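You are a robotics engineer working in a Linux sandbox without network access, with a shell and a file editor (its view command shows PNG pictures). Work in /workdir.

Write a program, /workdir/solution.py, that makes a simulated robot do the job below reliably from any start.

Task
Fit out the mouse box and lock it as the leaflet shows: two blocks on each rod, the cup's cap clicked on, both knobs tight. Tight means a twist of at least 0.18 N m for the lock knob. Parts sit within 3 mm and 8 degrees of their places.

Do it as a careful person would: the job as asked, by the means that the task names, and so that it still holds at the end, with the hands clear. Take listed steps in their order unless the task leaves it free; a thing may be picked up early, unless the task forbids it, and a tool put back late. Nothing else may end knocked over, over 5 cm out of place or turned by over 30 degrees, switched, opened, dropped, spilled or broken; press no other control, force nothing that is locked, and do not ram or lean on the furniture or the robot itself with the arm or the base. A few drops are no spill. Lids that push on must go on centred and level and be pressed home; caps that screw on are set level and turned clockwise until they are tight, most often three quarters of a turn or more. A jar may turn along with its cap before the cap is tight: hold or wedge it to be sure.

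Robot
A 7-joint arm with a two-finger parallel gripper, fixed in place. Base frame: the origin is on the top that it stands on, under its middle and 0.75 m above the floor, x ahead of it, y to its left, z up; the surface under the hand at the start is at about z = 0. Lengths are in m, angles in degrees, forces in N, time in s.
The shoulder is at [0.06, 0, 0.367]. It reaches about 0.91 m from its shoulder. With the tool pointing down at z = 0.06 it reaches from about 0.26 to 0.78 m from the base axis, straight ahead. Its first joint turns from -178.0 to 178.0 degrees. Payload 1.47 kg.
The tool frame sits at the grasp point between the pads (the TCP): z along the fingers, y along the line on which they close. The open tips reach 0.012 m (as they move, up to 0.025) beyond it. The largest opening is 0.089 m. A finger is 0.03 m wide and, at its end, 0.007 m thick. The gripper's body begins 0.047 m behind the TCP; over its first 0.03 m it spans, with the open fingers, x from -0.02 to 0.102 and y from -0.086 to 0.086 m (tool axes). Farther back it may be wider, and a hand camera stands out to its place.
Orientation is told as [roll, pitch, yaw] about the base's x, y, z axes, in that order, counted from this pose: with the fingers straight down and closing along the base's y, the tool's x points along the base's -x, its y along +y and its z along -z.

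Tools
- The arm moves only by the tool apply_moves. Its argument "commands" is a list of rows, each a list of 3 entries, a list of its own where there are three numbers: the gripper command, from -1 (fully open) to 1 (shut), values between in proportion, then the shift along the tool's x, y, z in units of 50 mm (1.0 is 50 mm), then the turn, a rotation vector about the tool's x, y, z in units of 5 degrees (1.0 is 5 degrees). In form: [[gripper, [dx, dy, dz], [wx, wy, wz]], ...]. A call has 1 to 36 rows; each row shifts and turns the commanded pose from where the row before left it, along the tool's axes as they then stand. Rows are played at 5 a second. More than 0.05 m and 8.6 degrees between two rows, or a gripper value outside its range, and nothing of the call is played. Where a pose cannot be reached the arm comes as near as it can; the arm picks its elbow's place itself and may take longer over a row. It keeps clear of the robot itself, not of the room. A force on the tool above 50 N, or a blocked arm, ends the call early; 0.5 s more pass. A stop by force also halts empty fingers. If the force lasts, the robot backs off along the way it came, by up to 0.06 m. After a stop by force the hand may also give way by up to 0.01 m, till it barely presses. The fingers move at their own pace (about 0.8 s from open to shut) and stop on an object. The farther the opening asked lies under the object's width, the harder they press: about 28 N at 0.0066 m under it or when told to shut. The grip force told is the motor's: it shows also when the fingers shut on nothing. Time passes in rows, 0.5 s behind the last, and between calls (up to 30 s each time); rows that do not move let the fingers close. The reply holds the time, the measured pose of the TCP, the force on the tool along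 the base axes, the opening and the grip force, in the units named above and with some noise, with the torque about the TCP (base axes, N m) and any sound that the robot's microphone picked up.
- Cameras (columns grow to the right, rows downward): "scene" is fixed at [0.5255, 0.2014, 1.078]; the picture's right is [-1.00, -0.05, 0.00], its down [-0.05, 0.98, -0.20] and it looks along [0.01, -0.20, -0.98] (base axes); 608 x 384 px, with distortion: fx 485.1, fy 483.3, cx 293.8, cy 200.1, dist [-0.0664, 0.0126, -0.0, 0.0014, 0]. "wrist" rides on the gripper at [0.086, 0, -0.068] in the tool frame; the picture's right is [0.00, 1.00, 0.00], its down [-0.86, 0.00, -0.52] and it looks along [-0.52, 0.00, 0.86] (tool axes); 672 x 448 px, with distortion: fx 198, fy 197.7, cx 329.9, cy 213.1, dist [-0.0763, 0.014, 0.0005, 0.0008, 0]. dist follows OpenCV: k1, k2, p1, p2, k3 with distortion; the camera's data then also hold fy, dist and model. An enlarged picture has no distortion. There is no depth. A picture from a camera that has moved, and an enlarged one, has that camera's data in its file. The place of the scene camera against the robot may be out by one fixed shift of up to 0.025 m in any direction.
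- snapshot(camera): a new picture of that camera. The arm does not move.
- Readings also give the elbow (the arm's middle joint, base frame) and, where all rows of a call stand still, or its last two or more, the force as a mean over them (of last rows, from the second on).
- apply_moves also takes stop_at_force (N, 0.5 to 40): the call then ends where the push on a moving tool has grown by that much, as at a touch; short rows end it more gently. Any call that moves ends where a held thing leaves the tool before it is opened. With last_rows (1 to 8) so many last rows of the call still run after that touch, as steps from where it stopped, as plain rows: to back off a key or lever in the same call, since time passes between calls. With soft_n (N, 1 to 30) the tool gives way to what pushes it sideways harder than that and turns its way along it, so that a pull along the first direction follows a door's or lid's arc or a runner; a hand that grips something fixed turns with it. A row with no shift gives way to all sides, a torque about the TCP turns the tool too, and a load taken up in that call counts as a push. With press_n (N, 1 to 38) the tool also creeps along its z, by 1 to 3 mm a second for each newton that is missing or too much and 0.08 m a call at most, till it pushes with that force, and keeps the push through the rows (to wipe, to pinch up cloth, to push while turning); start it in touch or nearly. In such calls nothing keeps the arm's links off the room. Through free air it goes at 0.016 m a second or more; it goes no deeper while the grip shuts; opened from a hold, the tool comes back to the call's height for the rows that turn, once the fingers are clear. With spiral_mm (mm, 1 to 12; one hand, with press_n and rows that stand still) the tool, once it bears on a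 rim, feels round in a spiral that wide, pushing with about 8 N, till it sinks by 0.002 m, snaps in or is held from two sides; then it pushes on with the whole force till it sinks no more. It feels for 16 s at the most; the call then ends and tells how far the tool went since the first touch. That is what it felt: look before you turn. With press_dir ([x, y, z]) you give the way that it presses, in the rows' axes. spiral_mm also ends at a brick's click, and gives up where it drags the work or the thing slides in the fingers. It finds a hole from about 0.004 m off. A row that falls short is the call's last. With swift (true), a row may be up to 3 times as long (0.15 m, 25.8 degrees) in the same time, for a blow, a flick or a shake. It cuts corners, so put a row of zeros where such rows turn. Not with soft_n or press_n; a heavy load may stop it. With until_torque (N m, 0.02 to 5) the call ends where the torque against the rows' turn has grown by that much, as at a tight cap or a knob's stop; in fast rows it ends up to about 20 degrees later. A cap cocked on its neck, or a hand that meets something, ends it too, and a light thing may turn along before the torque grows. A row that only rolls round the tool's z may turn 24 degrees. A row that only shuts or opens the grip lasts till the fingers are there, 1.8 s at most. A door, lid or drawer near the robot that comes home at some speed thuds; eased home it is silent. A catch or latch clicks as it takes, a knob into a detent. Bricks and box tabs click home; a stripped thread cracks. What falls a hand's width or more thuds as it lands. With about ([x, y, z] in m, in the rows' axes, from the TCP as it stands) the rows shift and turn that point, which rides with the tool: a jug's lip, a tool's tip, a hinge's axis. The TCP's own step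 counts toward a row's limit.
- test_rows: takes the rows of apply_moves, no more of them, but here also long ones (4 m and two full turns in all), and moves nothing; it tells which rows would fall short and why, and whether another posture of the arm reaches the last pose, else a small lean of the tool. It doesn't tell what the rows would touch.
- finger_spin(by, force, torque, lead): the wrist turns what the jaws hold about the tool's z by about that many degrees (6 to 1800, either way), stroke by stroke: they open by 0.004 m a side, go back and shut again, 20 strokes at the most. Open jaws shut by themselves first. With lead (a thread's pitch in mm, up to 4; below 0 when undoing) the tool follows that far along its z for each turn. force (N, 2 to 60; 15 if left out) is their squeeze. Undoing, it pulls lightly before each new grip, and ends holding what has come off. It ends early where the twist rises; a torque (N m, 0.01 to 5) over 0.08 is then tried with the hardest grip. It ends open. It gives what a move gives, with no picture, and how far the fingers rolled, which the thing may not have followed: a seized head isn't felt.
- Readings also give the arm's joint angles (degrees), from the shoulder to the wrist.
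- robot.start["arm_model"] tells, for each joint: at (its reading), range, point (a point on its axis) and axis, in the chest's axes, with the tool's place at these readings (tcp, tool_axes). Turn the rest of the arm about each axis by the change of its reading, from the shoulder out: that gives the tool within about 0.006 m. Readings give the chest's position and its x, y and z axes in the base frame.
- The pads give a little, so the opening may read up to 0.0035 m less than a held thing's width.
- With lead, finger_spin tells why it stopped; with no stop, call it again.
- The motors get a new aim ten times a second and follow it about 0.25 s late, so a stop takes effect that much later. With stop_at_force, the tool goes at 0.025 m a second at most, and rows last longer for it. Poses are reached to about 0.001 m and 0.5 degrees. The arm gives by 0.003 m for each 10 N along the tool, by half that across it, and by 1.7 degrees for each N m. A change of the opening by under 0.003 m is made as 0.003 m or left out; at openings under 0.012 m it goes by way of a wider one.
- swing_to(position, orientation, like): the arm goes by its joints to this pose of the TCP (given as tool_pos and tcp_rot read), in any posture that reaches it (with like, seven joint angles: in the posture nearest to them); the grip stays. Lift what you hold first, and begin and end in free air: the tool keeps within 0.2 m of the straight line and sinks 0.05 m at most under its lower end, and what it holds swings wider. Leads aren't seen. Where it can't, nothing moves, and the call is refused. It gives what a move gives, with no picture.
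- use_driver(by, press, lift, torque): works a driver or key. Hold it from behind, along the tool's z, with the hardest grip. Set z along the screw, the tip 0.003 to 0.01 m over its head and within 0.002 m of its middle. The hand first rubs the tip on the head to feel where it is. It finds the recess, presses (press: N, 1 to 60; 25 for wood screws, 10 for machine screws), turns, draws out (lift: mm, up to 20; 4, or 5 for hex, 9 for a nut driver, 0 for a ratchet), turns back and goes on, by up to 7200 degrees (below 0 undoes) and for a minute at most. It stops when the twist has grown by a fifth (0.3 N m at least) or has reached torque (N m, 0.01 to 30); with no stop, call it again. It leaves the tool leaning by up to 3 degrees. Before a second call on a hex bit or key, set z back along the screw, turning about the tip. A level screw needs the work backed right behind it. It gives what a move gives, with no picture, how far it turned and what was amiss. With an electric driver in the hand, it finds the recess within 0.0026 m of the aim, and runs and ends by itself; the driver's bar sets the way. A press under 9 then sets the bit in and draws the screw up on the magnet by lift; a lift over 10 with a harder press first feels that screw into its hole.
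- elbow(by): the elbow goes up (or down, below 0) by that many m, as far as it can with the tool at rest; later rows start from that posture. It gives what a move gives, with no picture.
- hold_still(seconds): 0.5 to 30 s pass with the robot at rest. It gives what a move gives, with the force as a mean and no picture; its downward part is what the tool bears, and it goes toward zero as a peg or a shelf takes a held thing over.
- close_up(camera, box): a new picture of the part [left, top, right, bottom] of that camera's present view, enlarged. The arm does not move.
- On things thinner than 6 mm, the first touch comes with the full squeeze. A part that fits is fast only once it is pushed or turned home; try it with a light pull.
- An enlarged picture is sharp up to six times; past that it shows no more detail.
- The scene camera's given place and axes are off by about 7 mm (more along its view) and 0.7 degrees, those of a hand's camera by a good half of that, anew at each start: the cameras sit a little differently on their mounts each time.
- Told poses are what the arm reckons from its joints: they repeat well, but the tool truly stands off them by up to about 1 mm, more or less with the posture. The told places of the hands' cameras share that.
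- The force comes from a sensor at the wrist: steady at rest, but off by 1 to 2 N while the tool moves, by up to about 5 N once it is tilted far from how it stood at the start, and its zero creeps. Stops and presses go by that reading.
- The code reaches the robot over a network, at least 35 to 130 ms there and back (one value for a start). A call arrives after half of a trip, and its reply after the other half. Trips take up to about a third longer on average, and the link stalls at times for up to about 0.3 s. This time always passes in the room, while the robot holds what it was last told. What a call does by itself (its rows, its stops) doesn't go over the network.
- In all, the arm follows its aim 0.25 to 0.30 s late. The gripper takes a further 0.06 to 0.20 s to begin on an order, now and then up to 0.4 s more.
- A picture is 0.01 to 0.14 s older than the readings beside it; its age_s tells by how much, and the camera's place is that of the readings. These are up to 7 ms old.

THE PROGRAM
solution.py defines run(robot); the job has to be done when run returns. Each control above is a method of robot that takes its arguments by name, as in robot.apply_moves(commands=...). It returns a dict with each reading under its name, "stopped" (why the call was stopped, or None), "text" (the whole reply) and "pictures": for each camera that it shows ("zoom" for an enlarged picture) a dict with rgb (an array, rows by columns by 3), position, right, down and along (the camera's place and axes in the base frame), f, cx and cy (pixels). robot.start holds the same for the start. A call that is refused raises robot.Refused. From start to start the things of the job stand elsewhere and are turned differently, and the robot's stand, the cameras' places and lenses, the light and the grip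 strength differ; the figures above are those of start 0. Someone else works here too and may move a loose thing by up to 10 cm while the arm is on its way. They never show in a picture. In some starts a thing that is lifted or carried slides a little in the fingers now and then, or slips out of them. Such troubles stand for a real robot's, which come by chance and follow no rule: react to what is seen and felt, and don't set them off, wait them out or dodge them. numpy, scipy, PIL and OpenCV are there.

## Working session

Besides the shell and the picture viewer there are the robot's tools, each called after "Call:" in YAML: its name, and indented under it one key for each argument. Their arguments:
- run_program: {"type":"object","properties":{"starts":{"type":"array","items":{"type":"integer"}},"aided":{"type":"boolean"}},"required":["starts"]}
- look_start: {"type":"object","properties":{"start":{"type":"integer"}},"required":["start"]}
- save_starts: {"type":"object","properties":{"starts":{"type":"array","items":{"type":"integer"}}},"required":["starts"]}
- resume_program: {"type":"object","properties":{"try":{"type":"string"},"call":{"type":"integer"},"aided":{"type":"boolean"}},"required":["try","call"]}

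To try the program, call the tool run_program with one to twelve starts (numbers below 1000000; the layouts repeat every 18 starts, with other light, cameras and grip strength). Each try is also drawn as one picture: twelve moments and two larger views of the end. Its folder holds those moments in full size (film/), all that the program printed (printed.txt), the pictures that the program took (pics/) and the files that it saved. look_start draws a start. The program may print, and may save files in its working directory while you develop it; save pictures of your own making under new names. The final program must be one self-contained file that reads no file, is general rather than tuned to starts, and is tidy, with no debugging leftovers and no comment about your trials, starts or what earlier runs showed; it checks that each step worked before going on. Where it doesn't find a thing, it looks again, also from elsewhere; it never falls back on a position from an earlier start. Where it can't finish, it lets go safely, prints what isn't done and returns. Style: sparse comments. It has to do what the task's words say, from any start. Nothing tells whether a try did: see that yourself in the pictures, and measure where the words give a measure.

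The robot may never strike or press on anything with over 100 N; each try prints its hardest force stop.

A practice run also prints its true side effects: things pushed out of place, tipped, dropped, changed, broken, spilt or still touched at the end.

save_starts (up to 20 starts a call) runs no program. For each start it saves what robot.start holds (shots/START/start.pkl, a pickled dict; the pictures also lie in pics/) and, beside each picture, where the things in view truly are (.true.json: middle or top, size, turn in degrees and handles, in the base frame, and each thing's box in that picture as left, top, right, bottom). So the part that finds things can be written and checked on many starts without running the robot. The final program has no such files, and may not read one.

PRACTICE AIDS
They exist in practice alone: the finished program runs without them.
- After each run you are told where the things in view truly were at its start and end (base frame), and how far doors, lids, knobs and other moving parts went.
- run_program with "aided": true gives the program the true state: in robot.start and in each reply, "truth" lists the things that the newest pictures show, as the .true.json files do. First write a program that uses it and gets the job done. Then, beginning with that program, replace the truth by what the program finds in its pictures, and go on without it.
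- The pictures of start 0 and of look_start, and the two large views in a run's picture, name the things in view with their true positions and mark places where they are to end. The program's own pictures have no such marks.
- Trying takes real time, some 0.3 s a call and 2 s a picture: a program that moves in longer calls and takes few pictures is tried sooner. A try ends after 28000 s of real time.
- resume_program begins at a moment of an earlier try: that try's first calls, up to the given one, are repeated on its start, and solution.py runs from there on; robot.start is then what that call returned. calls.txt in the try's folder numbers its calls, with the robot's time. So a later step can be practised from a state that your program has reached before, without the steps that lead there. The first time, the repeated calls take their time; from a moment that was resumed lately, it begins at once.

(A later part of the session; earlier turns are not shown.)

```bash
cd /workdir; cat dev/base.py; cat dev/proto3.py
```

```text
import numpy as np, time, pickle
from scipy.spatial.transform import Rotation as Rot
R0=np.diag([-1.,1,-1])
def rot(rpy): return Rot.from_euler('xyz',rpy,degrees=True).as_matrix()@R0
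def rpy(R): return Rot.from_matrix(R@R0).as_euler('xyz',degrees=True)
def rv(v): return Rot.from_rotvec(np.radians(v)).as_matrix()
class Arm:
    def __init__(s,robot):
        s.r=robot; s.last=robot.start; s.g=-1; s.sync()
        if s.last['finger_gap']<0.085: s.g=1-2*s.last['finger_gap']/0.0889 if s.last['finger_force']<3 else 1
    def pose(s): return np.array(s.last['tool_pos']),rot(s.last['tcp_rot'])
    def sync(s): s.p,s.R=s.pose()
    def rows(s,p1,R1,step=0.045,ang=8):
        p,R=s.p,s.R
        w=Rot.from_matrix(R.T@R1).as_rotvec()
        n=int(max(1,np.ceil(np.linalg.norm(p1-p)/step),np.ceil(np.degrees(np.linalg.norm(w))/ang)))
        out=[];d=(np.array(p1)-p)/n
        for i in range(n):
            out.append([s.g,(R.T@d/0.05).tolist(),(np.degrees(w)/n/5).tolist()])
            R=R@Rot.from_rotvec(w/n).as_matrix()
        return out
    def show(s,tag):
        l=s.last
        ex=[x for x in l['text'].split('\n') if x.split(':')[0] not in ('clock','tool_pos','tcp_rot','contact_force','torque','finger_gap','finger_force','joint angles','elbow','chest position','chest axes',"joints allow a turn about the tool's z of")]
        print(tag,'->',l['tool_pos'],l['tcp_rot'],'F',l['contact_force'],'T',l['torque'],'gap',l['finger_gap'],l['finger_force'],'t',l['clock'],l['stopped'] or '',ex or '')
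    def go(s,p1,e=None,step=0.045,**k):
        R1=s.R if e is None else rot(e) if np.ndim(e)==1 else e
        p1=np.array(p1,float)
        rows=s.rows(p1,R1,step)
        s.last=s.r.apply_moves(commands=rows,**k)
        s.p,s.R=p1,R1
        if s.last['stopped'] or 'press_n' in k or np.linalg.norm(s.pose()[0]-p1)>0.004: s.sync()
        s.show('go %s'%np.round(p1,4))
        return s.last
    def grip(s,gap):
        s.g=float(np.clip(1-2*gap/0.0889,-1,1))
        s.last=s.r.apply_moves(commands=[[s.g,[0,0,0],[0,0,0]]]); s.show('grip %g'%gap)
    def still(s,t=.5): s.last=s.r.hold_still(seconds=t)
    def swing(s,p,e,**k):
        s.last=s.r.swing_to(position=list(map(float,p)),orientation=list(map(float,e)),**k)
        s.p,s.R=np.array(p,float),rot(e); s.show('swing')
    def cam(s):
        p,R=s.pose()
        C=R@np.array([[0,1,0],[-.856,0,-.517],[-.517,0,.856]]).T
        return p+R@[0.086,0,-0.068],C
    def zoom(s,X,half):
        c,C=s.cam(); v=C.T@(np.array(X)-c); w=s.W
        x,y=v[:2]/v[2]; r2=x*x+y*y; k=1+w['dist'][0]*r2+w['dist'][1]*r2*r2
        u,vv=w['f']*x*k+w['cx'],w['f']*y*k+w['cy']
        h=max(half*w['f']/v[2],448/12)
        b=[max(0,u-1.5*h),max(0,vv-h),min(672,u+1.5*h),min(448,vv+h)]
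        return s.r.close_up(camera='wrist',box=[int(round(q)) for q in b])['pictures']['zoom']
    W=dict(f=198,cx=330,cy=213,dist=[-.076,.014])
import json
def tip(gap): return 0.012+np.sqrt(0.055**2-(gap/2-0.009)**2)-0.042
def slab(x0,x1,y0,y1,z,s=.004):
    x,y=np.meshgrid(np.linspace(x0,x1,int((x1-x0)/s)+2),np.linspace(y0,y1,int((y1-y0)/s)+2))
    return np.c_[x.ravel(),y.ravel(),np.full(x.size,z)]
def disc(c,r,z):
    a=np.arange(16)*np.pi/8
    return np.c_[c[0]+r*np.cos(a),c[1]+r*np.sin(a),np.full(16,z)]
def clearance(P,p,R,gap):
    q=(P-p)@R; h=tip(gap)-q[:,2]; best=1
    for x0,x1,y,h0 in ((-.015,.015,gap/2+.008,0),(-.016,.016,gap/2+.015,.011),(-.02,.02,gap/2+.028,.03),(-.02,.02,gap/2+.044,.05),(.0,.11,.025,.066),(-.045,.045,.06,.095)):
        d=np.c_[np.maximum(0,np.maximum(x0-q[:,0],q[:,0]-x1)),np.maximum(0,abs(q[:,1])-y),np.maximum(0,h0-h)]
        best=min(best,np.linalg.norm(d,axis=1).min())
    return best
class Lost(Exception): pass
def run(robot):
    a=Arm(robot); a.W=robot.start['pictures']['wrist']
    T=robot.start['truth']
    if isinstance(T,dict): T=T['things']
    bf=[t for t in T if t['name']=='baffle']; bf=[bf[0]]+[b for b in bf if b['centre']!=bf[0]['centre']][:1]
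    th=(bf[0]['yaw']+180+180)%360-180; RB=rv([0,0,th])
    B=np.mean([t['centre'] for t in bf],0)*[1,1,0]-RB@[0,.15,0]
    print('box',B,th)
    def W(x,y,z=0): return B+RB@[x,y,z]
    def L(p): return RB.T@(np.array(p)-B)
    log=[]; seen={}
    def note(r,tag):
        T=r['truth']
        if isinstance(T,dict): T=T['things']
        log.append(dict(tag=tag,truth=T,last={k:a.last[k] for k in ('tool_pos','tcp_rot','finger_gap','clock')})); seen['T']=T
        json.dump(log,open('log.json','w'))
        return T
    class Rb:
        def __getattr__(s,n): return getattr(robot,n)
        def close_up(s,**k):
            r=robot.close_up(**k); note(r,seen['tag']); return r
    a.r=Rb()
    def zoom(X,h,tag): seen['tag']=tag; a.zoom(X,h); return seen['T']
    def snap(tag): return note(robot.snapshot(camera='wrist'),tag)
    def ori(yaw,lean=0): return rot([0,0,yaw+th])@rv([0,lean,0])
    def go(p,yaw=None,lean=0,**k):
        if yaw is None: r=a.go(p,**k)
        else:
            az0=np.degrees(np.arctan2(a.p[1],a.p[0])); az1=np.degrees(np.arctan2(p[1],p[0]))
            y0=np.degrees(np.arctan2(-a.R[0,1],a.R[1,1]))
            e0=180+az0-a.last['joint angles'][6]; y0=e0+(y0-e0+180)%360-180
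            y1=az1+(yaw+th-az1)%360
            if abs(y1-y0)>150: a.go((a.p+p)/2,rot([0,0,(y0+y1)/2]))
            r=a.go(p,ori(yaw,lean),**k)
        return r
    def hand(name,tag,h=.035):
        p,R=a.pose(); T=zoom(p+R@[0,0,0.025],h,tag+' '+name)
        c=sorted([t for t in T if t['name']==name],key=lambda t:np.linalg.norm(t['centre']-p))
        if not c: print('HAND',tag,name,'not seen'); return None
        o=R.T@(c[0]['centre']-p)
        print('HAND',tag,name,np.round(o*1000,1),'tilt',c[0].get('tilt'),'yaw',c[0].get('yaw'),'gap',a.last['finger_gap'],a.last['finger_force'])
        return o
    def held(name,w):
        if a.last['finger_gap']<w-.003 or a.last['finger_force']<5:
            a.still(1); a.show('LOST '+name); a.go(a.p*[1,1,0]+[0,0,.2])
            T=snap('lost '+name); p=a.p.copy(); go(p*[1,1,0]+[0,0,.16]+RB@[.086,0,0]*-1,180); T=T+zoom(p*[1,1,0]+[0,0,.03],.09,'lost2 '+name); print('AT',L(p)); print('LOST',name,{(*np.round(L(t['centre']),3).tolist(),t.get('tilt'),t.get('yaw')-th) for t in T if t['name']==name})
            a.grip(.089); raise Lost()
    a.go(a.p*[1,1,0]+[0,0,max(a.p[2],.32)])
    go(W(-.1,.05,.32),180)
    a.last=robot.elbow(by=.3); a.show('elbow'); print(a.last['joint angles'])
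    snap('overview')
    for yaw,lean,p in ((180,0,[-.07,0,.22]),(90,0,[0,.07,.2]),(90,30,[0,.0,.17]),(-90,30,[0,0,.15]),(-90,0,[0,-.05,.15])):
        go(W(*p),yaw,lean); a.still(); zoom(W(0,0,.07),.095 if yaw!=180 else .13,'calib')
    static=np.vstack([slab(-.11,.11,-.07,.07,.081),slab(-.135,.135,-.075,.075,.028),slab(-.13,-.11,-.01,.01,.097),slab(.11,.13,-.01,.01,.097),
        slab(-.092,-.032,.141,.159,.019),slab(.032,.092,.141,.159,.019),disc((-.185,-.075),.009,.02),disc((-.24,-.075),.009,.02)])
    parts={}
    def survey():
        T=[]
        for p in ([-.22,0,.25],[.03,.1,.25]):
            go(W(*p),-90); T+=snap('survey')
        out=[]
        for t in T:
            if t['name'] in ('baffle','bait rod','bait block','lure cup','vented cap','lock knob','box lid') and all(o['name']!=t['name'] or np.linalg.norm(np.subtract(o['centre'],t['centre']))>.01 for o in out): out.append(t)
        parts['all']=out
    def loose(name): return [t for t in parts['all'] if t['name']==name and not (abs(L(t['centre'])[0])<.135 and abs(L(t['centre'])[1])<.07) and t.get('tilt',0)<10]
    def pick(name,up,w,yaws=None):
        if not loose(name): survey()
        if not loose(name): print('NONE',name); raise Lost()
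        t=loose(name)[0]; parts['all'].remove(t); c=np.array(t['centre'])
        for i in range(3):
            z=t['foot_top_z'][0]+up+tip(w); gap=w+.012
            P=np.vstack([static]+[disc(L(o['centre']),o['size'][0]/2,o['foot_top_z'][1]) for o in parts['all'] if o['name'] not in ('baffle','box lid')])@RB.T+B
            az=np.degrees(np.arctan2(c[1],c[0]))
            cand=yaws or [y for y in range(90,300,10) if np.hypot(*c[:2])>.27 or abs((y+th-az)%360-180)<50]
            yaw=max(cand,key=lambda y:min(.008,clearance(P,c*[1,1,0]+[0,0,z],ori(y),gap))-1e-5*abs(y-270))
            a.g=1-2*gap/0.0889
            go(c*[1,1,0]+[0,0,.17],yaw)
            a.go([*c[:2],z+0.055]); T=zoom(c,0.045,'hover '+name)
            n=sorted([u for u in T if u['name']==name],key=lambda u:np.linalg.norm(u['centre']-c))
            if n and np.linalg.norm(n[0]['centre']-c)<.002: break
            a.go([*c[:2],.2]); T=snap('moved')
            n=sorted([u for u in T if u['name']==name and all(np.linalg.norm(np.subtract(u['centre'],o['centre']))>.01 for o in parts['all'])],key=lambda u:np.linalg.norm(u['centre']-c))
            print('MOVED',name,L(c),[(L(u['centre']),u['yaw']) for u in n[:1]])
            if not n: raise Lost()
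            t=n[0]; c=np.array(t['centre'])
        a.go([*c[:2],z],stop_at_force=8)
        a.grip(0); o=hand(name,'gripped'); held(name,w)
        a.go([*c[:2],z+0.03],step=0.01); held(name,w)
        a.go([*c[:2],z+0.1]); held(name,w); hand(name,'lifted')
        return z-t['foot_top_z'][0]
    def place(name,xy,yaw,z,drop,w,f=8):
        go(xy*[1,1,0]+[0,0,max(a.p[2],z+drop+.012)],yaw); held(name,w)
        a.go([*xy[:2],z+drop+0.012]); held(name,w); o=hand(name,'above')
        if o is not None and abs(o[0])>.0012: xy=xy-a.R@[o[0],0,0]
        a.go([*xy[:2],z+drop+0.004])
        a.go([*xy[:2],z-0.006],step=0.003,stop_at_force=f)
        short=a.last['tool_pos'][2]-z
        print('SHORT',name,round(short*1000,1),a.last['text'].count('snap'))
        if short>.004:
            a.last=robot.apply_moves(commands=[[a.g,[0,0,0],[0,0,0]]]*3,press_n=10,spiral_mm=4); a.sync(); a.show('SPIRAL')
            a.go([*a.p[:2],z-0.006],step=0.003,stop_at_force=f); print('SHORT2',name,round((a.last['tool_pos'][2]-z)*1000,1))
        hand(name,'down')
        if name=='lock knob': 
            pass
        a.grip(w+0.012)
        a.go([*a.p[:2],0.15]); T=zoom([*xy[:2],0.06],0.05,'placed '+name)
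        print('PLACED',name,[(np.round(L(t['centre']),3).tolist(),t.get('tilt')) for t in T if t['name']==name and np.linalg.norm((t['centre']-xy)[:2])<.04])
        a.go([*a.p[:2],0.17])
    survey()
    jobs=[('baffle',.031,.004,[180],W(s*.0648,.012),180,.0315,.05,8) for s in (1,-1)]
    jobs+=[('bait rod',.031,.006,[270],W(s*.065,-.03),270,.031,.012,8) for s in (1,-1)]
    jobs+=[('bait block',.004,.027,None,W(s*.065,-.03),270,.043+.016*k,.036-.016*k,8) for k in (0,1) for s in (1,-1)]
    jobs+=[('lure cup',.011,.034,None,W(0,-.035),270,.031,.005,8),('vented cap',.002,.04,None,W(0,-.035),270,.05,.007,25)]
    def do(jobs):
      for name,up,w,yaws,xy,yaw,z,drop,f in jobs:
        try:
            h=pick(name,up,w,yaws); place(name,xy,yaw,z+h,drop,w,f)
        except Lost: pass
    do(jobs)
    try:
        a.g=-1; go(W(.15,.035,.2),180,35); T=snap('lid far')
        t=[t for t in T if t['name']=='box lid'][0]; c=np.array(t['centre'])*[1,1,0]; y=t['yaw']-th; y=180+(y+90+90)%180-90
        go(c+[0,0,.12],y,35); T=zoom(c,.11,'lid hover'); t2=[t for t in T if t['name']=='box lid'][0]
        if t2['centre']!=t['centre']:
            print('MOVED lid',t,t2); t=t2; c=np.array(t['centre'])*[1,1,0]; y=t['yaw']-th; y=180+(y+90+90)%180-90; go(c+[0,0,.12],y,35)
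        a.go(c+[0,0,.035],stop_at_force=8); a.grip(0); hand('box lid','gripped',.12)
        a.go(c+[0,0,.07],step=.01); held('box lid',.07); a.go(c*.98+[0,0,.14],step=.02); held('box lid',.07); hand('box lid','lifted',.12)
        go(W(0,0,.14),90 if abs((t['yaw']-th+90+180)%360-180)<90 else 270,35,step=.02); held('box lid',.07); a.go(W(0,0,.135)); held('box lid',.07); hand('box lid','above',.12)
        a.go(W(0,0,.105),step=.003,stop_at_force=8); print('SHORT lid',round((a.last['tool_pos'][2]-.111)*1000,1))
        a.grip(.089); a.go(W(0,0,.2)); T=zoom(W(0,0,.09),.11,'placed lid'); print('PLACED lid',[(np.round(L(t['centre']),3).tolist(),t.get('tilt'),t['yaw']) for t in T if t['name']=='box lid'])
    except Lost: pass
    go(W(-.1,0,.2),180)
    do([('lock knob',.006,.027,None,W(s*.12,0),180,.0905,.007,5) for s in (1,-1)])
```

```bash
cd /workdir; cat > dev/hand_tab.py <<'E'
import re,sys,glob
for s in sys.argv[1:]:
    print('==',s)
    cur=None;line=''
    for l in open(s+'/printed.txt'):
        if l.startswith('HAND'):
            m=re.match(r'HAND (\w+) (.*?) (\[.*?\]) tilt (\S+) yaw (\S+) gap (\S+)',l)
            if not m: line+=' | '+l.strip()[5:]; continue
            tag,name,o,tilt,yaw,gap=m.groups()
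            o=[float(x) for x in o[1:-1].split()]
            if tag=='gripped':
                if line: print(line)
                line=name.split()[-1]
            line+=' %s(%.1f,%.1f|%s)'%(tag[0],o[0],o[2],tilt)
        elif l.startswith('AT'): line+=' LOST@'+re.sub(r'(\.\d{3})\d+',r'\1',l[3:].strip())
    print(line)
E
python dev/hand_tab.py runs/010_start0 runs/010_start1 runs/011_start{2,3,4,5,6,8}
```

```text
== runs/010_start0
baffle g(-0.5,30.3|1) l(-0.6,30.7|0) a(0.3,31.1|0) d(0.4,31.0|0)
baffle g(1.5,29.3|0) l(1.2,29.2|0) a(1.5,29.7|0) d(1.8,29.1|0)
rod g(0.4,31.3|0) l(-0.4,29.8|0) a(0.9,31.9|0) d(0.8,31.2|0)
rod g(-0.0,31.8|0) l(-0.1,31.8|0) a(0.8,31.7|0) d(1.0,31.5|0)
block g(-0.5,19.8|0) l(-0.4,19.6|0) a(-0.2,19.9|0) d(0.1,19.8|0)
block g(0.2,21.5|0) l(-0.1,20.3|0) a(-0.2,21.6|0) d(0.1,21.4|0)
block g(0.2,20.6|0) l(0.7,21.0|0) a(0.3,20.3|0) d(0.7,20.5|0)
block g(0.6,20.4|0) l(0.5,20.6|0) a(0.8,20.9|0) d(0.8,20.4|0)
cup g(-0.5,21.8|0) l(-0.7,21.7|0) a(-1.3,22.0|0) d(-0.5,21.7|0)
cap g(-1.3,20.8|1) l(-2.2,21.4|1) a(-0.6,21.1|1) d(-1.0,20.4|1)
lid g(-9.3,15.8|0) l(-9.1,15.3|0) a(-9.1,15.5|0)
knob g(-0.8,23.6|4) l(-1.0,23.2|4) a(-1.6,24.8|2) d(-1.2,24.4|0)
knob g(1.6,22.8|6) l(1.3,23.0|6) a(0.2,23.1|6) d(0.8,23.4|0)
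== runs/010_start1
baffle g(-1.0,29.8|1) l(-0.5,30.2|0) a(-0.7,31.3|0) d(-0.9,29.8|0)
baffle g(1.2,30.4|1) l(0.8,31.1|0) a(-0.5,31.0|0) d(0.3,31.2|0)
rod g(1.0,31.3|0) l(0.6,30.8|0) a(0.5,32.4|0) d(0.5,31.2|0)
rod g(1.8,31.0|0) l(1.7,29.4|0)
block g(1.3,20.5|0) l(1.4,20.0|0)
block g(-0.3,20.4|1) l(-0.6,19.9|1) a(0.0,20.0|1) d(-0.7,20.3|1)
block g(-0.7,20.5|0) l(-1.1,21.0|0) a(-1.2,20.8|0) d(-1.6,20.2|0)
block g(-0.2,20.2|0) l(-0.4,19.7|0) a(-0.6,20.0|0) d(-0.8,19.8|0)
cup g(-0.3,22.3|0) l(0.2,22.4|0) a(0.3,23.0|0) d(-0.0,22.3|0)
cap g(0.9,20.9|1) l(0.8,20.2|1) a(0.4,20.1|2) d(0.7,7.8|0)
lid g(-11.0,14.9|0) l(-10.2,14.5|0) a(-10.4,14.5|0)
knob g(-0.6,23.6|1) l(-0.2,24.1|1) a(-1.0,24.9|0) d(-0.7,24.8|0)
knob g(0.6,22.9|0) l(1.0,22.9|0) a(0.6,22.6|0) d(0.5,22.5|0)
== runs/011_start2
baffle g(-0.2,30.1|0) l(-0.2,30.3|0) a(-0.4,30.5|0) d(-0.4,30.2|0)
baffle g(0.8,29.8|1) l(0.0,30.2|0) a(0.4,30.6|0) d(0.7,29.8|0)
rod g(-0.6,31.3|0) l(-0.3,30.7|0) a(0.3,31.5|0) d(-0.4,30.6|3)
rod g(-0.2,30.7|0) l(0.0,30.7|0) a(-0.4,31.3|0) d(-0.3,30.8|0)
block g(0.1,20.7|0) l(0.2,20.0|0) a(-0.3,20.3|0) d(-0.5,20.6|0)
block g(-0.1,73.2|0) LOST@[-0.241  0.059   0.2       ]
block g(0.1,20.4|1) l(-0.2,19.8|1) a(-0.0,20.6|1) d(0.2,20.0|1)
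block g(-0.2,20.1|0) l(0.5,19.8|0) a(0.0,19.6|0) d(0.5,19.6|0)
cup g(0.2,21.8|0) l(0.7,21.5|0) a(1.0,21.4|0) d(1.3,22.0|0)
cap g(-1.2,109.0|0) LOST@[-0.260  0.140  0.2       ]
lid g(-17.5,28.0|0) l(-17.6,28.2|0) LOST@[ 0.127 -0.004  0.2       ]
knob g(0.5,21.8|1) l(1.2,22.4|1) a(0.5,21.5|1) d(1.2,22.3|0)
knob g(-2.7,149.5|0) LOST@[-0.323  0.032  0.2       ]
== runs/011_start3
baffle g(0.4,30.2|1) l(0.8,30.1|0) a(-0.1,31.7|0) d(0.2,30.0|0)
baffle g(-0.7,30.6|1) l(0.3,30.1|0) a(-0.5,30.7|0) d(-0.5,30.4|0)
rod g(0.5,31.2|0) l(0.2,31.4|0) a(0.2,31.5|0) d(0.1,31.4|0)
rod g(1.7,32.1|1) l(1.1,32.4|0) a(1.4,32.5|0) d(2.0,32.3|0)
block g(0.5,20.9|1) l(1.0,20.8|1) a(0.7,21.3|1) d(0.8,21.2|1)
block g(61.2,23.7|0) LOST@[-0.167  0.067  0.2       ]
block g(-0.8,20.3|0) l(-0.8,19.7|0) a(-1.3,20.5|0) d(-1.3,20.5|0)
block g(-0.8,21.2|0) l(0.2,21.4|0) a(-0.2,21.2|0) d(-0.5,21.3|0)
cup g(-0.3,22.3|0) l(0.1,22.3|0) a(-0.7,22.6|0) d(-0.2,22.7|0)
cap g(0.1,18.8|1) l(0.6,18.8|1) a(-0.4,14.3|0) d(0.3,14.5|0)
lid g(-10.0,15.8|0) l(-9.8,14.9|0) a(-9.2,15.7|0)
knob g(0.5,21.9|1) l(-0.3,22.0|1) a(-0.1,21.6|1) d(1.0,20.2|0)
knob g(0.3,22.9|0) l(0.4,23.7|0) a(-0.2,23.3|1) d(-0.2,23.6|0)
== runs/011_start4
baffle g(-0.5,30.7|1) l(-0.7,31.2|0) a(-0.4,31.0|0) d(-0.3,30.5|0)
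baffle g(0.2,30.7|0) l(0.3,31.4|0) a(0.1,31.3|0) d(0.2,30.7|0)
rod g(0.2,31.7|0) l(0.1,32.0|0) a(-0.0,32.8|0) d(0.7,32.7|0)
rod g(-0.1,31.1|1) l(0.2,31.0|0) a(0.1,31.1|0) d(-0.3,31.0|0)
block g(0.1,20.3|0) l(-0.1,20.0|1) a(-0.1,20.0|1) d(0.2,20.2|0)
block g(-13.6,21.8|0) LOST@[0.079 0.193 0.2       ]
block g(1.2,22.2|0) l(0.4,22.6|0) a(1.2,21.9|0) d(1.3,22.1|0)
block g(0.5,20.7|0) l(0.4,20.3|0) a(0.5,20.6|0) d(0.7,20.8|0)
cup g(1.5,21.5|1) l(1.7,20.6|1) a(1.6,20.7|1) d(1.1,21.5|0)
cap g(-1.3,19.8|0) l(-1.0,20.7|0) a(-1.6,20.7|0) d(-1.0,20.1|0)
lid g(-9.5,15.8|0) l(-9.0,15.9|0) a(-9.3,15.2|0)
knob g(-0.4,21.6|2) l(-0.3,22.1|2) a(-0.4,22.1|2) d(0.6,21.5|1)
knob g(0.6,22.3|0) l(1.3,22.7|0) a(1.7,22.7|0) d(1.3,22.3|0)
== runs/011_start5
baffle g(0.3,30.2|0) LOST@[0.061 0.149 0.2       ]
baffle g(0.3,31.0|0) LOST@[-0.062  0.150  0.2       ]
rod g(0.4,30.7|0) l(0.2,29.8|0) a(0.1,30.4|0) d(0.1,30.3|1)
rod g(0.2,31.3|1) l(-0.5,31.1|0) LOST@[-0.086 -0.035  0.2       ]
block g(-0.4,56.9|0) LOST@[-0.165 -0.000  0.2       ]
block g(0.1,21.7|1) l(0.2,21.5|1) a(0.3,20.9|1) d(0.1,21.1|0)
block g(1.1,21.5|1) l(0.9,21.1|1) a(1.1,17.9|0) d(1.1,14.2|0)
block g(0.2,20.6|0) l(0.6,20.6|0) a(1.1,20.1|0) d(0.4,20.5|0)
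cup g(0.4,21.8|0) l(-0.1,21.2|0) a(0.0,22.5|0) d(-0.8,21.5|0)
cap g(-0.1,20.2|1) l(-0.5,20.3|1) a(-0.7,18.7|2) d(-0.5,18.6|2)
lid g(-8.8,14.6|0) l(-7.8,14.7|0) a(-9.2,14.2|0)
knob g(0.1,22.1|0) l(-0.3,22.7|0) LOST@[ 0.118 -0.001  0.205    ]
knob g(-0.0,22.6|1) l(-0.3,22.9|1) a(-0.1,22.3|1) d(0.0,23.2|1)
== runs/011_start6
baffle g(0.3,30.5|0) l(0.5,30.4|0) a(0.5,31.1|0) d(0.2,30.3|0)
baffle g(0.9,29.9|1) l(0.5,30.7|0) a(1.3,30.2|0) d(1.1,29.7|0)
rod g(-0.3,31.3|0) l(-0.7,30.7|0) a(-0.4,31.2|0) d(-0.1,31.2|1)
rod g(-1.3,31.6|0) l(-1.0,31.1|0) a(-0.4,31.6|0) d(-1.1,30.2|1)
block g(0.3,32.3|0) LOST@[-0.185 -0.009  0.2   ]
block g(0.3,18.3|0) l(-0.1,18.0|0) a(-0.4,18.3|0) d(-0.5,18.1|0)
block g(0.2,19.5|0) l(0.6,19.6|0) a(0.5,19.4|0) d(-0.4,19.0|0)
block g(0.7,20.4|1) l(0.5,19.7|1) a(1.1,19.6|1) d(0.8,19.9|0)
cup g(-0.3,22.8|0) l(-0.2,22.5|0) a(-0.6,22.9|0) d(-0.7,22.9|0)
cap g(-1.3,18.9|2) l(-1.3,15.4|0) a(-0.8,15.4|0) d(-1.6,15.6|0)
lid g(1.1,35.1|0) LOST@[0.255 0.035 0.2  ]
knob g(-0.8,23.2|0) l(-0.8,23.8|0) a(-0.4,21.9|0) d(-0.1,22.3|0)
knob g(0.2,22.0|0) l(-0.4,22.5|0) a(0.2,22.6|0) d(0.1,22.7|0)
== runs/011_start8
baffle g(-0.4,29.9|1) l(-0.7,29.9|0) a(-0.6,30.2|0) d(-0.4,29.9|0)
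baffle g(0.9,30.3|1) l(1.0,30.7|0) a(0.6,36.7|1) d(1.9,35.2|0)
rod g(0.4,30.7|0) l(0.6,30.8|0) a(0.2,30.5|0) d(0.6,30.6|0)
rod g(-0.5,30.2|0) l(0.1,29.5|0) a(-0.4,30.3|0) d(-0.4,30.1|0)
block g(-0.6,19.7|1) l(-0.4,19.4|1) a(0.3,19.9|1) d(-0.1,19.6|0)
block g(0.5,21.7|0) l(0.4,21.7|0) a(-0.1,20.8|0) d(0.3,21.2|0)
block g(0.8,20.7|0) l(-0.1,20.2|0) a(0.5,20.5|0) d(0.9,20.3|0)
block g(0.2,20.4|0) l(-0.1,20.4|0) a(0.2,20.6|0) d(0.5,20.4|0)
cup g(0.7,21.3|0) l(0.2,21.6|0) a(1.1,21.7|0) d(1.2,21.2|0)
cap g(-1.0,20.6|0) l(-1.1,20.7|1) a(-1.5,20.8|1) d(-1.3,19.9|4)
lid g(-10.3,16.0|0) l(-10.7,15.6|0) a(-10.2,16.0|0)
knob g(-1.0,22.5|0) l(-0.6,22.3|0) a(-1.2,20.2|0) d(-1.0,20.5|0)
knob g(-1.6,21.7|0) l(-2.2,22.6|0) a(-2.7,22.1|1) d(-2.5,22.9|0)
```

```bash
cd /workdir; python dev/hand_tab.py runs/011_start{9,10,11,12,13,14}; grep -n -B8 -A3 "LOST baffle ->" runs/011_start5/printed.txt | cut -c1-330 | head -40
```

```text
== runs/011_start9
baffle g(0.4,29.4|0) l(0.1,30.4|0) a(-1.1,30.0|0) d(-0.4,29.5|0)
baffle g(1.1,30.2|0) l(2.2,30.4|0) a(1.0,31.0|0) d(1.0,30.3|0)
rod g(0.3,30.8|0) l(0.9,30.4|0) LOST@[ 0.065 -0.030  0.192     ]
rod g(-0.7,30.9|0) l(-1.0,30.7|0) a(-0.8,31.2|0) d(-1.0,30.5|1)
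block g(0.5,20.5|0) l(0.5,19.8|0) a(0.3,20.1|0) d(-0.5,19.3|27)
block g(-0.5,19.7|0) l(-1.3,19.6|0) a(-1.0,19.8|0) d(-1.3,19.5|0)
block g(0.2,20.6|0) l(0.4,20.2|0) a(0.2,21.6|0) d(0.0,20.2|0)
block g(1.1,21.0|0) l(1.0,20.4|0) a(1.3,21.0|0) d(0.3,20.7|0)
cup g(0.8,22.5|0) l(0.3,22.1|0) a(0.4,22.2|0) d(0.2,22.2|0)
cap g(-1.3,19.9|0) l(-0.6,20.5|0) a(-1.7,20.6|0) d(-1.6,20.1|1)
lid g(-10.4,14.8|0) l(-10.4,14.8|0) a(-10.8,14.4|0)
knob g(-0.6,47.5|0) LOST@[-0.337 -0.033  0.2       ]
knob g(1.0,20.8|1) l(1.1,20.8|1) a(1.2,20.5|2) d(1.7,20.7|0)
== runs/011_start10
baffle g(-0.4,29.7|0) l(0.1,29.8|0) a(-0.8,29.8|0) d(-0.4,30.0|0)
baffle g(1.1,30.0|0) l(0.8,30.6|0) a(0.5,30.4|0) d(0.6,30.1|0)
rod g(-0.6,30.9|1) l(-1.3,30.4|0) a(-0.2,31.8|0) d(-0.9,30.7|0)
rod g(0.7,31.5|1) l(0.4,31.7|0) a(-0.2,31.3|0) d(-0.1,31.5|1)
block g(-0.6,20.9|1) l(-0.2,20.6|1) a(-0.2,20.1|0) d(-0.3,20.3|0)
block g(0.7,21.0|0) l(1.0,21.3|0) a(1.3,20.7|0) d(1.5,20.6|0)
block g(1.1,21.1|0) l(1.0,21.5|0) a(0.9,21.9|0) d(0.6,21.0|0)
block g(-0.1,20.9|0) l(0.4,20.6|0) a(0.1,20.9|0) d(0.4,20.7|0)
cup g(-0.7,22.4|0) l(-0.5,22.2|0) a(-1.2,22.7|0) d(-1.2,22.2|0)
cap g(-0.1,20.1|1) l(0.1,20.7|1) a(-0.1,19.6|1) d(-0.1,20.3|1)
lid g(-9.9,14.8|0) l(-9.6,14.5|0) a(-9.5,15.7|0)
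knob g(0.4,21.3|2) l(-0.6,21.8|2) a(-0.2,21.5|2) d(0.5,22.2|0)
knob g(0.4,22.3|1) l(0.2,22.4|1) a(-0.0,22.5|1) d(-0.3,22.8|0)
== runs/011_start11
baffle g(0.1,30.2|0) l(0.1,29.9|0) a(0.3,30.2|0) d(0.1,29.9|0)
baffle g(1.4,30.2|0) l(1.0,30.6|0) a(0.5,30.4|0) d(1.2,30.1|0)
rod g(0.2,30.9|0) l(-0.2,31.3|0) a(0.3,31.4|0) d(0.2,31.2|1)
rod g(0.9,31.9|0) l(0.1,32.4|0) a(1.1,32.2|0) d(0.8,31.8|0)
block g(-0.7,21.5|0) l(-1.3,21.4|0) a(-1.2,21.6|0) d(-0.6,21.5|0)
block g(0.6,19.4|2) l(0.1,20.2|2) a(0.9,19.7|2) d(1.1,20.4|2)
block g(-0.6,21.2|2) l(-0.7,20.6|2) a(-1.3,21.5|2) d(0.1,21.2|2)
block g(-0.3,21.8|0) l(-0.2,21.8|0) a(-0.4,22.1|0) d(0.4,21.6|0)
cup g(-0.6,22.7|0) l(0.1,23.1|0) a(-0.4,23.2|0) d(-0.1,22.9|0)
cap g(-0.5,21.2|0) l(-0.2,21.7|0) a(0.2,21.6|0) d(0.1,21.1|0)
lid g(-10.5,15.9|0) l(-11.0,15.7|0) a(-10.7,14.7|0)
knob g(0.7,22.8|1) l(-0.2,23.1|1) a(-0.2,23.2|0) d(-0.1,23.6|0)
== runs/011_start12
baffle g(-0.2,30.3|0) l(0.4,31.4|0) a(0.2,31.2|0) d(-0.1,30.3|0)
baffle g(-0.3,30.0|1) l(-0.2,29.9|0) a(-0.2,30.6|0) d(-0.7,30.0|0)
rod g(0.0,31.5|0) l(0.4,32.2|0) a(-0.1,31.3|0) d(0.3,30.9|0)
rod g(-0.6,30.4|0) l(-1.8,30.3|0) a(-1.6,31.5|0) d(-1.9,31.4|0)
block g(0.9,21.6|0) l(1.3,21.4|0) a(1.5,21.7|1) d(1.0,21.9|0)
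block g(0.5,21.4|0) l(1.0,21.0|0) a(1.1,21.6|0) d(0.5,21.7|0)
block g(-0.7,20.9|0) l(-0.7,20.9|0) a(-0.6,21.0|0) d(0.1,20.4|0)
block g(-1.1,41.4|0) LOST@[-0.174 -0.016  0.2       ]
cup g(0.1,21.3|0) l(-0.9,21.3|0) a(0.7,21.3|0) d(0.5,21.0|0)
cap g(6.5,128.2|0) LOST@[-0.331 -0.014  0.2       ]
lid g(-10.5,15.2|0) l(-10.4,15.1|0) a(-11.0,14.5|0)
knob g(-1.3,22.1|1) l(-1.3,22.1|1) a(-1.9,23.4|1) d(-2.1,23.8|0)
knob g(-0.9,23.1|0) l(-1.4,22.8|0) a(-1.5,23.3|0) d(-1.5,23.7|0)
== runs/011_start13
baffle g(0.4,30.0|0) l(1.4,30.2|0) a(-0.1,30.8|0) d(0.1,29.9|0)
baffle g(0.1,30.0|0) l(-1.0,29.4|0) a(-0.6,29.8|0) d(-0.6,29.0|0)
rod g(-0.5,31.8|0) l(-0.1,31.5|0) a(0.2,31.5|0) d(-0.5,31.3|0)
rod g(0.0,31.0|0) l(0.3,31.4|0) a(0.1,31.2|0) d(-0.4,30.7|0)
block g(-1.1,20.7|0) l(-1.4,20.1|1) a(0.3,20.6|1) d(-0.5,20.3|1)
block g(0.3,53.2|0) LOST@[-0.206  0.194  0.077    ]
block g(0.0,21.2|0) l(0.1,20.8|0) a(0.5,20.8|0) d(-0.1,20.8|0)
block g(0.1,20.6|1) l(0.3,20.4|1) a(-0.3,20.0|1) d(0.0,21.0|1)
cup g(0.9,22.9|0) l(-0.2,22.7|0) a(0.2,22.5|0) d(-0.1,23.0|0)
cap g(-0.1,53.1|0) LOST@[-0.258  0.105  0.2       ]
lid g(-9.7,13.8|0) l(-9.5,14.2|0) a(-13.6,20.1|1)
knob g(-0.1,70.0|0) LOST@[-0.258   0.023  0.2       ]
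knob g(22.5,153.6|0) LOST@[-0.331  0.008  0.2       ]
== runs/011_start14
baffle g(0.7,31.1|0) l(1.2,31.5|0) a(0.5,32.1|0) d(0.8,30.8|0)
baffle g(-0.7,30.7|0) l(0.1,30.6|0) a(-0.4,31.3|0) d(-0.7,30.6|0)
rod g(-0.4,31.0|1) l(-0.9,31.1|0) a(-0.6,30.9|0) d(-0.2,31.0|0)
rod g(0.7,32.0|0) l(0.8,31.2|0) a(1.0,31.8|0) d(1.1,32.1|0)
block g(-0.1,21.3|0) l(-0.2,21.1|0) a(0.5,21.3|0) d(0.1,21.3|0)
block g(0.5,20.3|0) l(-0.3,19.6|0) a(-0.3,20.0|0) d(-0.0,19.8|0)
block g(-0.2,21.1|0) l(-0.3,21.0|0) a(-1.1,21.0|0) d(-0.9,20.6|0)
block g(0.3,21.1|0) l(-0.2,20.8|0) a(-0.2,21.2|0) d(-0.7,20.9|0)
cup g(-0.2,22.8|0) l(-0.6,22.8|0) a(-0.9,22.9|0) d(-1.1,22.7|0)
cap g(-0.1,19.6|1) l(-0.6,19.8|1) a(-0.4,19.4|1) d(-0.8,19.0|1)
lid g(-9.3,15.1|0) l(-8.7,14.9|0) a(-9.8,14.9|0)
knob g(0.1,22.5|0) l(-0.9,22.4|0) a(-0.0,22.5|0) d(0.2,23.3|0)
12-go [0.3395 0.1484 0.25  ] -> [0.3397, 0.1473, 0.2497] [0.1, -0.1, -45.1] F [-0.4, 0.4, -0.2] T [-0.07, -0.06, 0.01] gap 0.0887 0.0 t 26.7  
13-go [0.4456 0.3959 0.25  ] -> [0.4457, 0.3949, 0.2491] [0.0, 0.0, -44.9] F [-0.1, 0.4, -0.1] T [-0.06, -0.01, 0.0] gap 0.0887 0.0 t 29.3  
14-go [0.433 0.454 0.17 ] -> [0.4329, 0.4522, 0.1693] [0.0, 0.1, -135.0] F [0.1, -0.3, -0.1] T [0.02, 0.02, 0.01] gap 0.0157 0.1 t 32.7  
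15-go [0.433  0.454  0.1156] -> [0.4323, 0.4536, 0.115] [-0.1, 0.0, -135.0] F [-0.1, 0.3, 0.4] T [-0.03, 0.0, 0.0] gap 0.0157 0.0 t 33.7  
16-go [0.433  0.454  0.0606] -> [0.4334, 0.4534, 0.0603] [-0.1, 0.0, -135.0] F [-0.1, 0.2, 0.0] T [-0.04, 0.0, 0.0] gap 0.0157 0.2 t 37.3  
17-grip 0 -> [0.4329, 0.4537, 0.0602] [-0.1, 0.0, -135.0] F [-0.1, 0.0, -0.1] T [0.02, 0.0, 0.01] gap 0.0041 19.5 t 38.5  ['mean force: [-0.21, 0.04, -0.02]']
18-HAND gripped baffle [ 0.3 -0.1 30.2] tilt 0 yaw -135.0 gap 0.0041 19.5
19-go [0.433  0.454  0.0906] -> [0.4327, 0.4527, 0.0898] [-0.1, 0.0, -135.0] F [0.0, -0.1, -0.1] T [0.02, 0.01, 0.0] gap 0.0 18.0 t 39.7 stopped in row 3: the held thing left the tool; the commanded pose is now the measured one ['stopped in row 3: the held thing left the tool; the commanded pose is now the measured one']
20:LOST baffle -> [0.4328, 0.4527, 0.0898] [-0.1, 0.0, -135.0] F [-0.1, 0.1, -0.3] T [-0.01, 0.0, 0.0] gap 0.0 17.8 t 41.3  ['mean force: [-0.1, 0.0, -0.09]']
21-go [0.4327 0.4527 0.2   ] -> [0.4327, 0.4528, 0.1999] [-0.1, 0.0, -135.0] F [-0.2, 0.0, -0.2] T [-0.01, -0.01, 0.01] gap 0.0 18.1 t 42.5  
22-go [0.3719 0.3919 0.16  ] -> [0.3718, 0.3924, 0.1608] [0.0, 0.2, -135.0] F [-0.2, 0.0, 0.0] T [-0.01, -0.01, 0.01] gap 0.0 17.7 t 43.8  
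23-AT [0.06109403 0.14929289 0.2       ]
24-LOST baffle {(-0.062, 0.15, 0.03, 0, -180.0), (0.063, 0.149, 0.03, 2, -180.0)}
25-grip 0.089 -> [0.3718, 0.3923, 0.1604] [-0.1, 0.1, -135.0] F [-0.2, 0.0, -0.3] T [0.0, -0.01, 0.01] gap 0.0884 0.1 t 45.5  ['mean force: [-0.08, 0.02, -0.24]']
26-go [0.345 0.366 0.17 ] -> [0.3447, 0.3659, 0.1698] [0.0, 0.1, -135.0] F [-0.1, -0.1, -0.1] T [0.01, 0.0, 0.0] gap 0.0165 0.1 t 46.8  
27-go [0.345  0.366  0.1156] -> [0.3453, 0.3669, 0.116] [-0.1, 0.0, -135.0] F [0.3, 0.4, -0.2] T [-0.06, 0.06, 0.01] gap 0.0165 0.0 t 47.8  
28-go [0.345  0.366  0.0606] -> [0.3447, 0.3659, 0.0611] [0.0, 0.1, -135.0] F [-0.1, 0.0, 0.0] T [0.0, -0.01, 0.01] gap 0.0165 0.0 t 50.6  
29-grip 0 -> [0.3447, 0.3658, 0.061] [0.0, 0.1, -135.0] F [0.0, -0.2, 0.0] T [0.02, 0.01, 0.01] gap 0.0041 19.7 t 51.6  ['mean force: [-0.11, -0.08, 0.1]']
30-HAND gripped baffle [ 0.3  0.1 31. ] tilt 0 yaw -135.0 gap 0.0041 19.7
31-go [0.345  0.366  0.0906] -> [0.3445, 0.3657, 0.0904] [0.0, 0.1, -135.0] F [-0.1, 0.0, 0.0] T [0.0, 0.0, 0.0] gap 0.0 16.5 t 53.1 stopped in row 3: the held thing left the tool; the commanded pose is now the measured one ['stopped in row 3: the held thing left the tool; the commanded pose is now the measured one']
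32:LOST baffle -> [0.3446, 0.3658, 0.0904] [0.0, 0.1, -135.0] F [0.0, -0.1, 0.2] T [0.01, 0.01, 0.0] gap 0.0 17.0 t 54.7  ['mean force: [-0.11, -0.14, 0.03]']
33-go [0.3445 0.3657 0.2   ] -> [0.3446, 0.3662, 0.2005] [0.0, 0.2, -135.0] F [0.0, 0.2, 0.2] T [-0.01, 0.0, 0.0] gap 0.0 16.1 t 55.9  
34-go [0.2837 0.3049 0.16  ] -> [0.2844, 0.3051, 0.1603] [0.0, 0.1, -135.0] F [0.2, -0.1, 0.1] T [0.01, 0.03, 0.01] gap 0.0 16.3 t 57.1  
35-AT [-0.06279108  0.15014142  0.2       ]
```

```bash
cd /workdir; for s in 2 5 6 9 12 13 3 4; do echo "== $s"; grep -E -B5 "^LOST (bait block|lock knob|vented cap|box lid) ->" runs/011_start$s/printed.txt | grep -E "^go|^HAND" | cut -c1-420 | sed -e 's/T \[[^]]*\]//' | head -12; done
```

```text
== 2
go [0.247 0.141 0.17 ] -> [0.2478, 0.1396, 0.1703] [0.1, -0.1, -45.0] F [-0.2, 0.2, -0.1]  gap 0.0389 0.0 t 138.8  
go [0.247  0.141  0.0888] -> [0.2472, 0.1394, 0.0902] [-0.3, 0.1, -45.1] F [-0.2, 0.5, 0.0]  gap 0.0389 0.0 t 140.2  
go [0.247  0.141  0.0338] -> [0.2461, 0.1402, 0.0862] [0.0, 0.0, -45.1] F [-0.1, -0.1, -0.2]  gap 0.0389 0.0 t 141.5 stopped in row 1: the arm was blocked (arm near the robot's body); the commanded pose is now the measured one ['stops so far: 1', "stopped in row 1: the arm was blocked (arm near the robot's body); the commanded pose is now the measured one"]
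HAND gripped bait block [-0.1  1.3 73.2] tilt 0 yaw 81.0 gap 0.0 22.5
go [0.177 0.184 0.17 ] -> [0.1768, 0.184, 0.1705] [-0.2, 0.3, -85.1] F [-0.2, 0.2, -0.1]  gap 0.0516 0.0 t 207.7  ['stops so far: 1']
go [0.177  0.184  0.0859] -> [0.1757, 0.1846, 0.119] [-0.4, 0.3, -85.1] F [-0.2, 0.3, 0.1]  gap 0.0516 0.1 t 208.9  ["out of reach, approached as far as the arm can: row 2 (row 2: the arm would meet the robot's body; short by 0.032 m and 0.0 degrees)", 'stops so far: 1']
go [0.177  0.184  0.0309] -> [0.1758, 0.1844, 0.119] [-0.3, 0.3, -85.0] F [-0.2, 0.2, 0.1]  gap 0.0516 0.0 t 209.8  ["out of reach, approached as far as the arm can: row 1 (row 1: the arm would meet the robot's body; short by 0.044 m and 0.0 degrees)", 'stops so far: 1']
HAND gripped vented cap [ -1.2   1.7 109. ] tilt 0 yaw -135.0 gap 0.0 22.2
HAND gripped box lid [-17.5   0.1  28. ] tilt 0 yaw -48.0 gap 0.0701 27.6
go [0.674 0.463 0.07 ] -> [0.6739, 0.4634, 0.0698] [0.0, 34.9, -138.0] F [-0.2, 0.3, -1.6]  gap 0.0701 27.6 t 229.4  ['stops so far: 1']
go [0.6605 0.4537 0.14  ] -> [0.6607, 0.4539, 0.1402] [0.0, 34.9, -138.1] F [0.3, 0.4, -1.6]  gap 0.0701 27.4 t 231.0  ['stops so far: 1']
HAND lifted box lid [-17.6   0.   28.2] tilt 0 yaw -48.0 gap 0.0701 27.4
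== 5
go [0.378 0.186 0.17 ] -> [0.3779, 0.1858, 0.1699] [0.1, -0.2, -45.1] F [-0.2, -0.2, -0.2]  gap 0.0389 0.1 t 99.6  
go [0.378  0.186  0.0888] -> [0.3774, 0.1859, 0.0881] [0.0, -0.1, -45.2] F [0.0, -0.2, -0.4]  gap 0.0389 0.1 t 100.7  
go [0.378  0.186  0.0338] -> [0.3781, 0.1866, 0.0699] [0.2, -0.2, -44.8] F [-0.9, -1.0, 1.9]  gap 0.0389 0.1 t 102.4 stopped in row 1: the force on the tool changed by as much as was asked; the commanded pose now lies on the row's line, as far along as the tool got ["stopped in row 1: the force on the tool changed by as much as was asked; the commanded pose now lies on the row's line, as far alon
HAND gripped bait block [-0.4 -0.3 56.9] tilt 0 yaw -8.0 gap 0.0 17.9
HAND gripped lock knob [ 0.1  0.  22.1] tilt 0 yaw -95.0 gap 0.0281 22.3
go [0.269  0.038  0.0658] -> [0.2684, 0.0379, 0.0662] [1.0, -0.2, -45.2] F [0.0, 0.1, -0.6]  gap 0.0281 21.9 t 243.4  
go [0.269  0.038  0.1358] -> [0.2693, 0.0377, 0.1367] [1.2, 0.1, -45.3] F [0.3, -0.4, -0.2]  gap 0.0281 21.8 t 244.4  
HAND lifted lock knob [-0.3  0.2 22.7] tilt 0 yaw -95.0 gap 0.0281 21.8
go [0.5799 0.3888 0.1403] -> [0.5734, 0.3858, 0.1361] [-0.2, -1.5, -134.0] F [-16.3, -11.5, 2.6]  gap 0.0151 22.2 t 247.6  
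== 6
go [ 0.38  -0.145  0.17 ] -> [0.3795, -0.1447, 0.1694] [0.1, 0.0, -90.0] F [0.5, -0.2, 0.4]  gap 0.0388 0.2 t 115.6  
go [ 0.38   -0.145   0.0888] -> [0.3795, -0.1451, 0.0883] [0.0, 0.0, -90.0] F [0.2, 0.9, 0.2]  gap 0.0388 0.0 t 116.6  
go [ 0.38   -0.145   0.0338] -> [0.3792, -0.1445, 0.0455] [0.3, 0.1, -90.0] F [-0.7, 0.4, 1.7]  gap 0.0388 0.1 t 119.4 stopped in row 2: the force on the tool changed by as much as was asked; the commanded pose now lies on the row's line, as far along as the tool got ["stopped in row 2: the force on the tool changed by as much as was asked; the commanded pose now lies on the row's line, as far a
HAND gripped bait block [ 0.3 -0.6 32.3] tilt 0 yaw 180.0 gap 0.0 22.7
go [ 0.82 -0.1   0.12] -> [0.8187, -0.1001, 0.1208] [0.0, 35.0, 179.7] F [0.5, 0.2, 0.1]  gap 0.0886 0.0 t 237.6  
go [ 0.82  -0.1    0.035] -> [0.8189, -0.0997, 0.045] [-0.6, 35.2, 179.7] F [-0.5, -0.4, 0.7]  gap 0.0889 0.9 t 241.8 stopped in row 2: the force on the tool changed by as much as was asked; the commanded pose now lies on the row's line, as far along as the tool got ["stopped in row 2: the force on the tool changed by as much as was asked; the commanded pose now lies on the row's line, as far alon
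HAND gripped box lid [  1.1 -59.4  35.1] tilt 0 yaw -89.0 gap 0.0 22.6
go [ 0.82 -0.1   0.07] -> [0.8199, -0.1005, 0.07] [-0.2, 34.9, 179.8] F [0.4, 0.2, -0.1]  gap 0.0 22.8 t 244.8  
== 9
go [0.281 0.042 0.17 ] -> [0.2796, 0.0418, 0.1716] [-0.1, 0.1, -44.9] F [0.3, 0.3, 0.4]  gap 0.0389 0.1 t 264.2  
go [0.281  0.042  0.0908] -> [0.2798, 0.0416, 0.0924] [-0.5, 0.1, -45.0] F [0.5, 0.2, 0.6]  gap 0.0389 0.2 t 265.3  
go [0.281  0.042  0.0358] -> [0.2796, 0.0414, 0.0616] [-0.3, 0.0, -45.0] F [0.2, 0.2, 0.5]  gap 0.0389 0.1 t 268.1  ['out of reach, approached as far as the arm can: row 2 (row 2: joint 7 at its end (1 is at the shoulder); short by 0.024 m and 0.0 degrees)']
HAND gripped lock knob [-0.6  1.7 47.5] tilt 0 yaw -37.0 gap 0.0 21.3
== 12
go [0.348 0.132 0.17 ] -> [0.348, 0.1332, 0.1712] [-0.2, 0.1, -45.3] F [0.1, 0.4, -0.5]  gap 0.0383 0.1 t 193.4  
go [0.348  0.132  0.0888] -> [0.3479, 0.1327, 0.0895] [-0.2, 0.1, -45.3] F [0.2, 0.6, -0.5]  gap 0.0383 0.2 t 194.6  
go [0.348  0.132  0.0338] -> [0.3482, 0.1336, 0.0543] [0.0, 0.1, -45.2] F [-0.1, -0.1, 1.1]  gap 0.0383 0.0 t 197.3 stopped in row 2: the force on the tool changed by as much as was asked; the commanded pose now lies on the row's line, as far along as the tool got ["stopped in row 2: the force on the tool changed by as much as was asked; the commanded pose now lies on the row's line, as far along
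HAND gripped bait block [-1.1 -0.3 41.4] tilt 0 yaw 33.0 gap 0.0 23.1
go [0.234 0.03  0.17 ] -> [0.2321, 0.0306, 0.1708] [-0.2, 0.2, -125.0] F [-0.3, 0.3, -0.5]  gap 0.052 0.1 t 235.1  
go [0.234  0.03   0.0859] -> [0.2346, 0.0271, 0.1476] [-0.2, -0.4, -125.1] F [0.1, 0.4, -0.3]  gap 0.052 0.0 t 236.7 stopped in row 2: the arm was blocked (forearm on something outside); the commanded pose is now the measured one ["out of reach, approached as far as the arm can: row 2 (row 2: the arm would meet the robot's body; short by 0.039 m and 0.0 degrees)", 'the forearm leant on something, 
go [0.234  0.03   0.0309] -> [0.2349, 0.0243, 0.1382] [0.4, -1.1, -125.1] F [-0.2, 0.2, -0.3]  gap 0.052 0.0 t 238.2 stopped in row 1: the arm was blocked (forearm on something outside); the commanded pose is now the measured one ['the forearm leant on something, up to 57 N', 'hardest press of base, trunk or arm so far: 56 N', 'stops so far: 2', 'stopped in row 1: the arm was blocked (forearm on 
HAND gripped vented cap [  6.5  -4.4 128.2] tilt 0 yaw 68.0 gap 0.0 22.9
== 13
go [0.175 0.26  0.17 ] -> [0.1743, 0.2581, 0.1689] [0.2, -0.2, -45.1] F [0.1, 0.1, -0.1]  gap 0.0384 0.1 t 136.4  
go [0.175  0.26   0.0888] -> [0.1743, 0.2593, 0.0883] [0.3, -0.2, -45.1] F [0.3, 0.1, -0.1]  gap 0.0384 0.1 t 138.0  
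go [0.175  0.26   0.0338] -> [0.1744, 0.2591, 0.0661] [0.0, 0.2, -45.1] F [0.1, 0.2, 0.1]  gap 0.0384 0.1 t 139.7  ["out of reach, approached as far as the arm can: row 1 (row 1: the arm would meet the robot's body; short by 0.006 m and 0.0 degrees)"]
HAND gripped bait block [ 0.3  1.3 53.2] tilt 0 yaw 1.0 gap 0.0 23.0
go [0.203 0.161 0.17 ] -> [0.202, 0.1612, 0.1699] [0.4, -0.1, -95.1] F [0.2, 0.7, 0.2]  gap 0.0525 0.1 t 209.6  ['stops so far: 2']
go [0.203  0.161  0.0859] -> [0.2025, 0.1616, 0.0861] [0.0, -0.4, -95.0] F [0.4, 0.1, 0.2]  gap 0.0525 0.1 t 210.6  ['stops so far: 2']
go [0.203  0.161  0.0309] -> [0.2022, 0.1614, 0.0631] [0.1, -0.2, -95.0] F [0.2, 0.0, 0.4]  gap 0.0525 0.0 t 212.7  ["out of reach, approached as far as the arm can: row 1 (row 1: the arm would meet the robot's body; short by 0.005 m and 0.0 degrees)", 'stops so far: 2']
HAND gripped vented cap [-0.1  0.7 53.1] tilt 0 yaw -155.0 gap 0.0 20.5
go [0.26  0.103 0.17 ] -> [0.26, 0.1031, 0.1712] [-0.1, 0.0, -44.9] F [0.2, 0.1, 0.2]  gap 0.0384 0.0 t 249.3  ['stops so far: 2']
go [0.26   0.103  0.0908] -> [0.2593, 0.1027, 0.0919] [-0.4, 0.2, -45.0] F [-0.1, 0.5, -0.1]  gap 0.0384 0.0 t 250.8  ['stops so far: 2']
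go [0.26   0.103  0.0358] -> [0.2596, 0.1027, 0.084] [-0.2, 0.1, -45.0] F [0.5, 0.5, 0.3]  gap 0.0384 0.0 t 252.1 stopped in row 1: the arm was blocked (arm near the robot's body); the commanded pose is now the measured one ['stops so far: 3', "stopped in row 1: the arm was blocked (arm near the robot's body); the commanded pose is now the measured one"]
HAND gripped lock knob [-0.1  0.7 70. ] tilt 0 yaw -43.0 gap 0.0 22.9
== 3
go [0.329 0.234 0.17 ] -> [0.3285, 0.2335, 0.1695] [0.3, 0.1, -104.8] F [0.0, 0.2, -0.1]  gap 0.0393 0.1 t 136.5  
go [0.329  0.234  0.0888] -> [0.3286, 0.2335, 0.0888] [0.1, -0.1, -104.6] F [-0.4, 0.7, -0.3]  gap 0.0393 0.1 t 137.5  
go [0.329  0.234  0.0338] -> [0.3289, 0.233, 0.0365] [0.4, 0.0, -105.2] F [-0.8, -0.2, 0.7]  gap 0.0393 0.1 t 140.7 stopped in row 2: the force on the tool changed by as much as was asked; the commanded pose now lies on the row's line, as far along as the tool got ["stopped in row 2: the force on the tool changed by as much as was asked; the commanded pose now lies on the row's line, as far alon
HAND gripped bait block [ 61.2 -30.1  23.7] tilt 0 yaw 52.0 gap 0.0 21.0
== 4
go [0.414 0.497 0.17 ] -> [0.4146, 0.4946, 0.1699] [-0.1, -0.1, -45.1] F [0.3, -0.1, -0.5]  gap 0.0394 0.1 t 137.5  
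go [0.414  0.497  0.0888] -> [0.4139, 0.4959, 0.0896] [-0.1, -0.1, -45.1] F [0.3, 0.1, -0.4]  gap 0.0394 0.0 t 139.2  
go [0.414  0.497  0.0338] -> [0.4135, 0.4962, 0.0349] [-0.1, -0.1, -45.1] F [0.3, -0.1, -0.1]  gap 0.0394 0.1 t 142.1  
HAND gripped bait block [-13.6  63.2  21.8] tilt 0 yaw -167.0 gap 0.0 22.9
```

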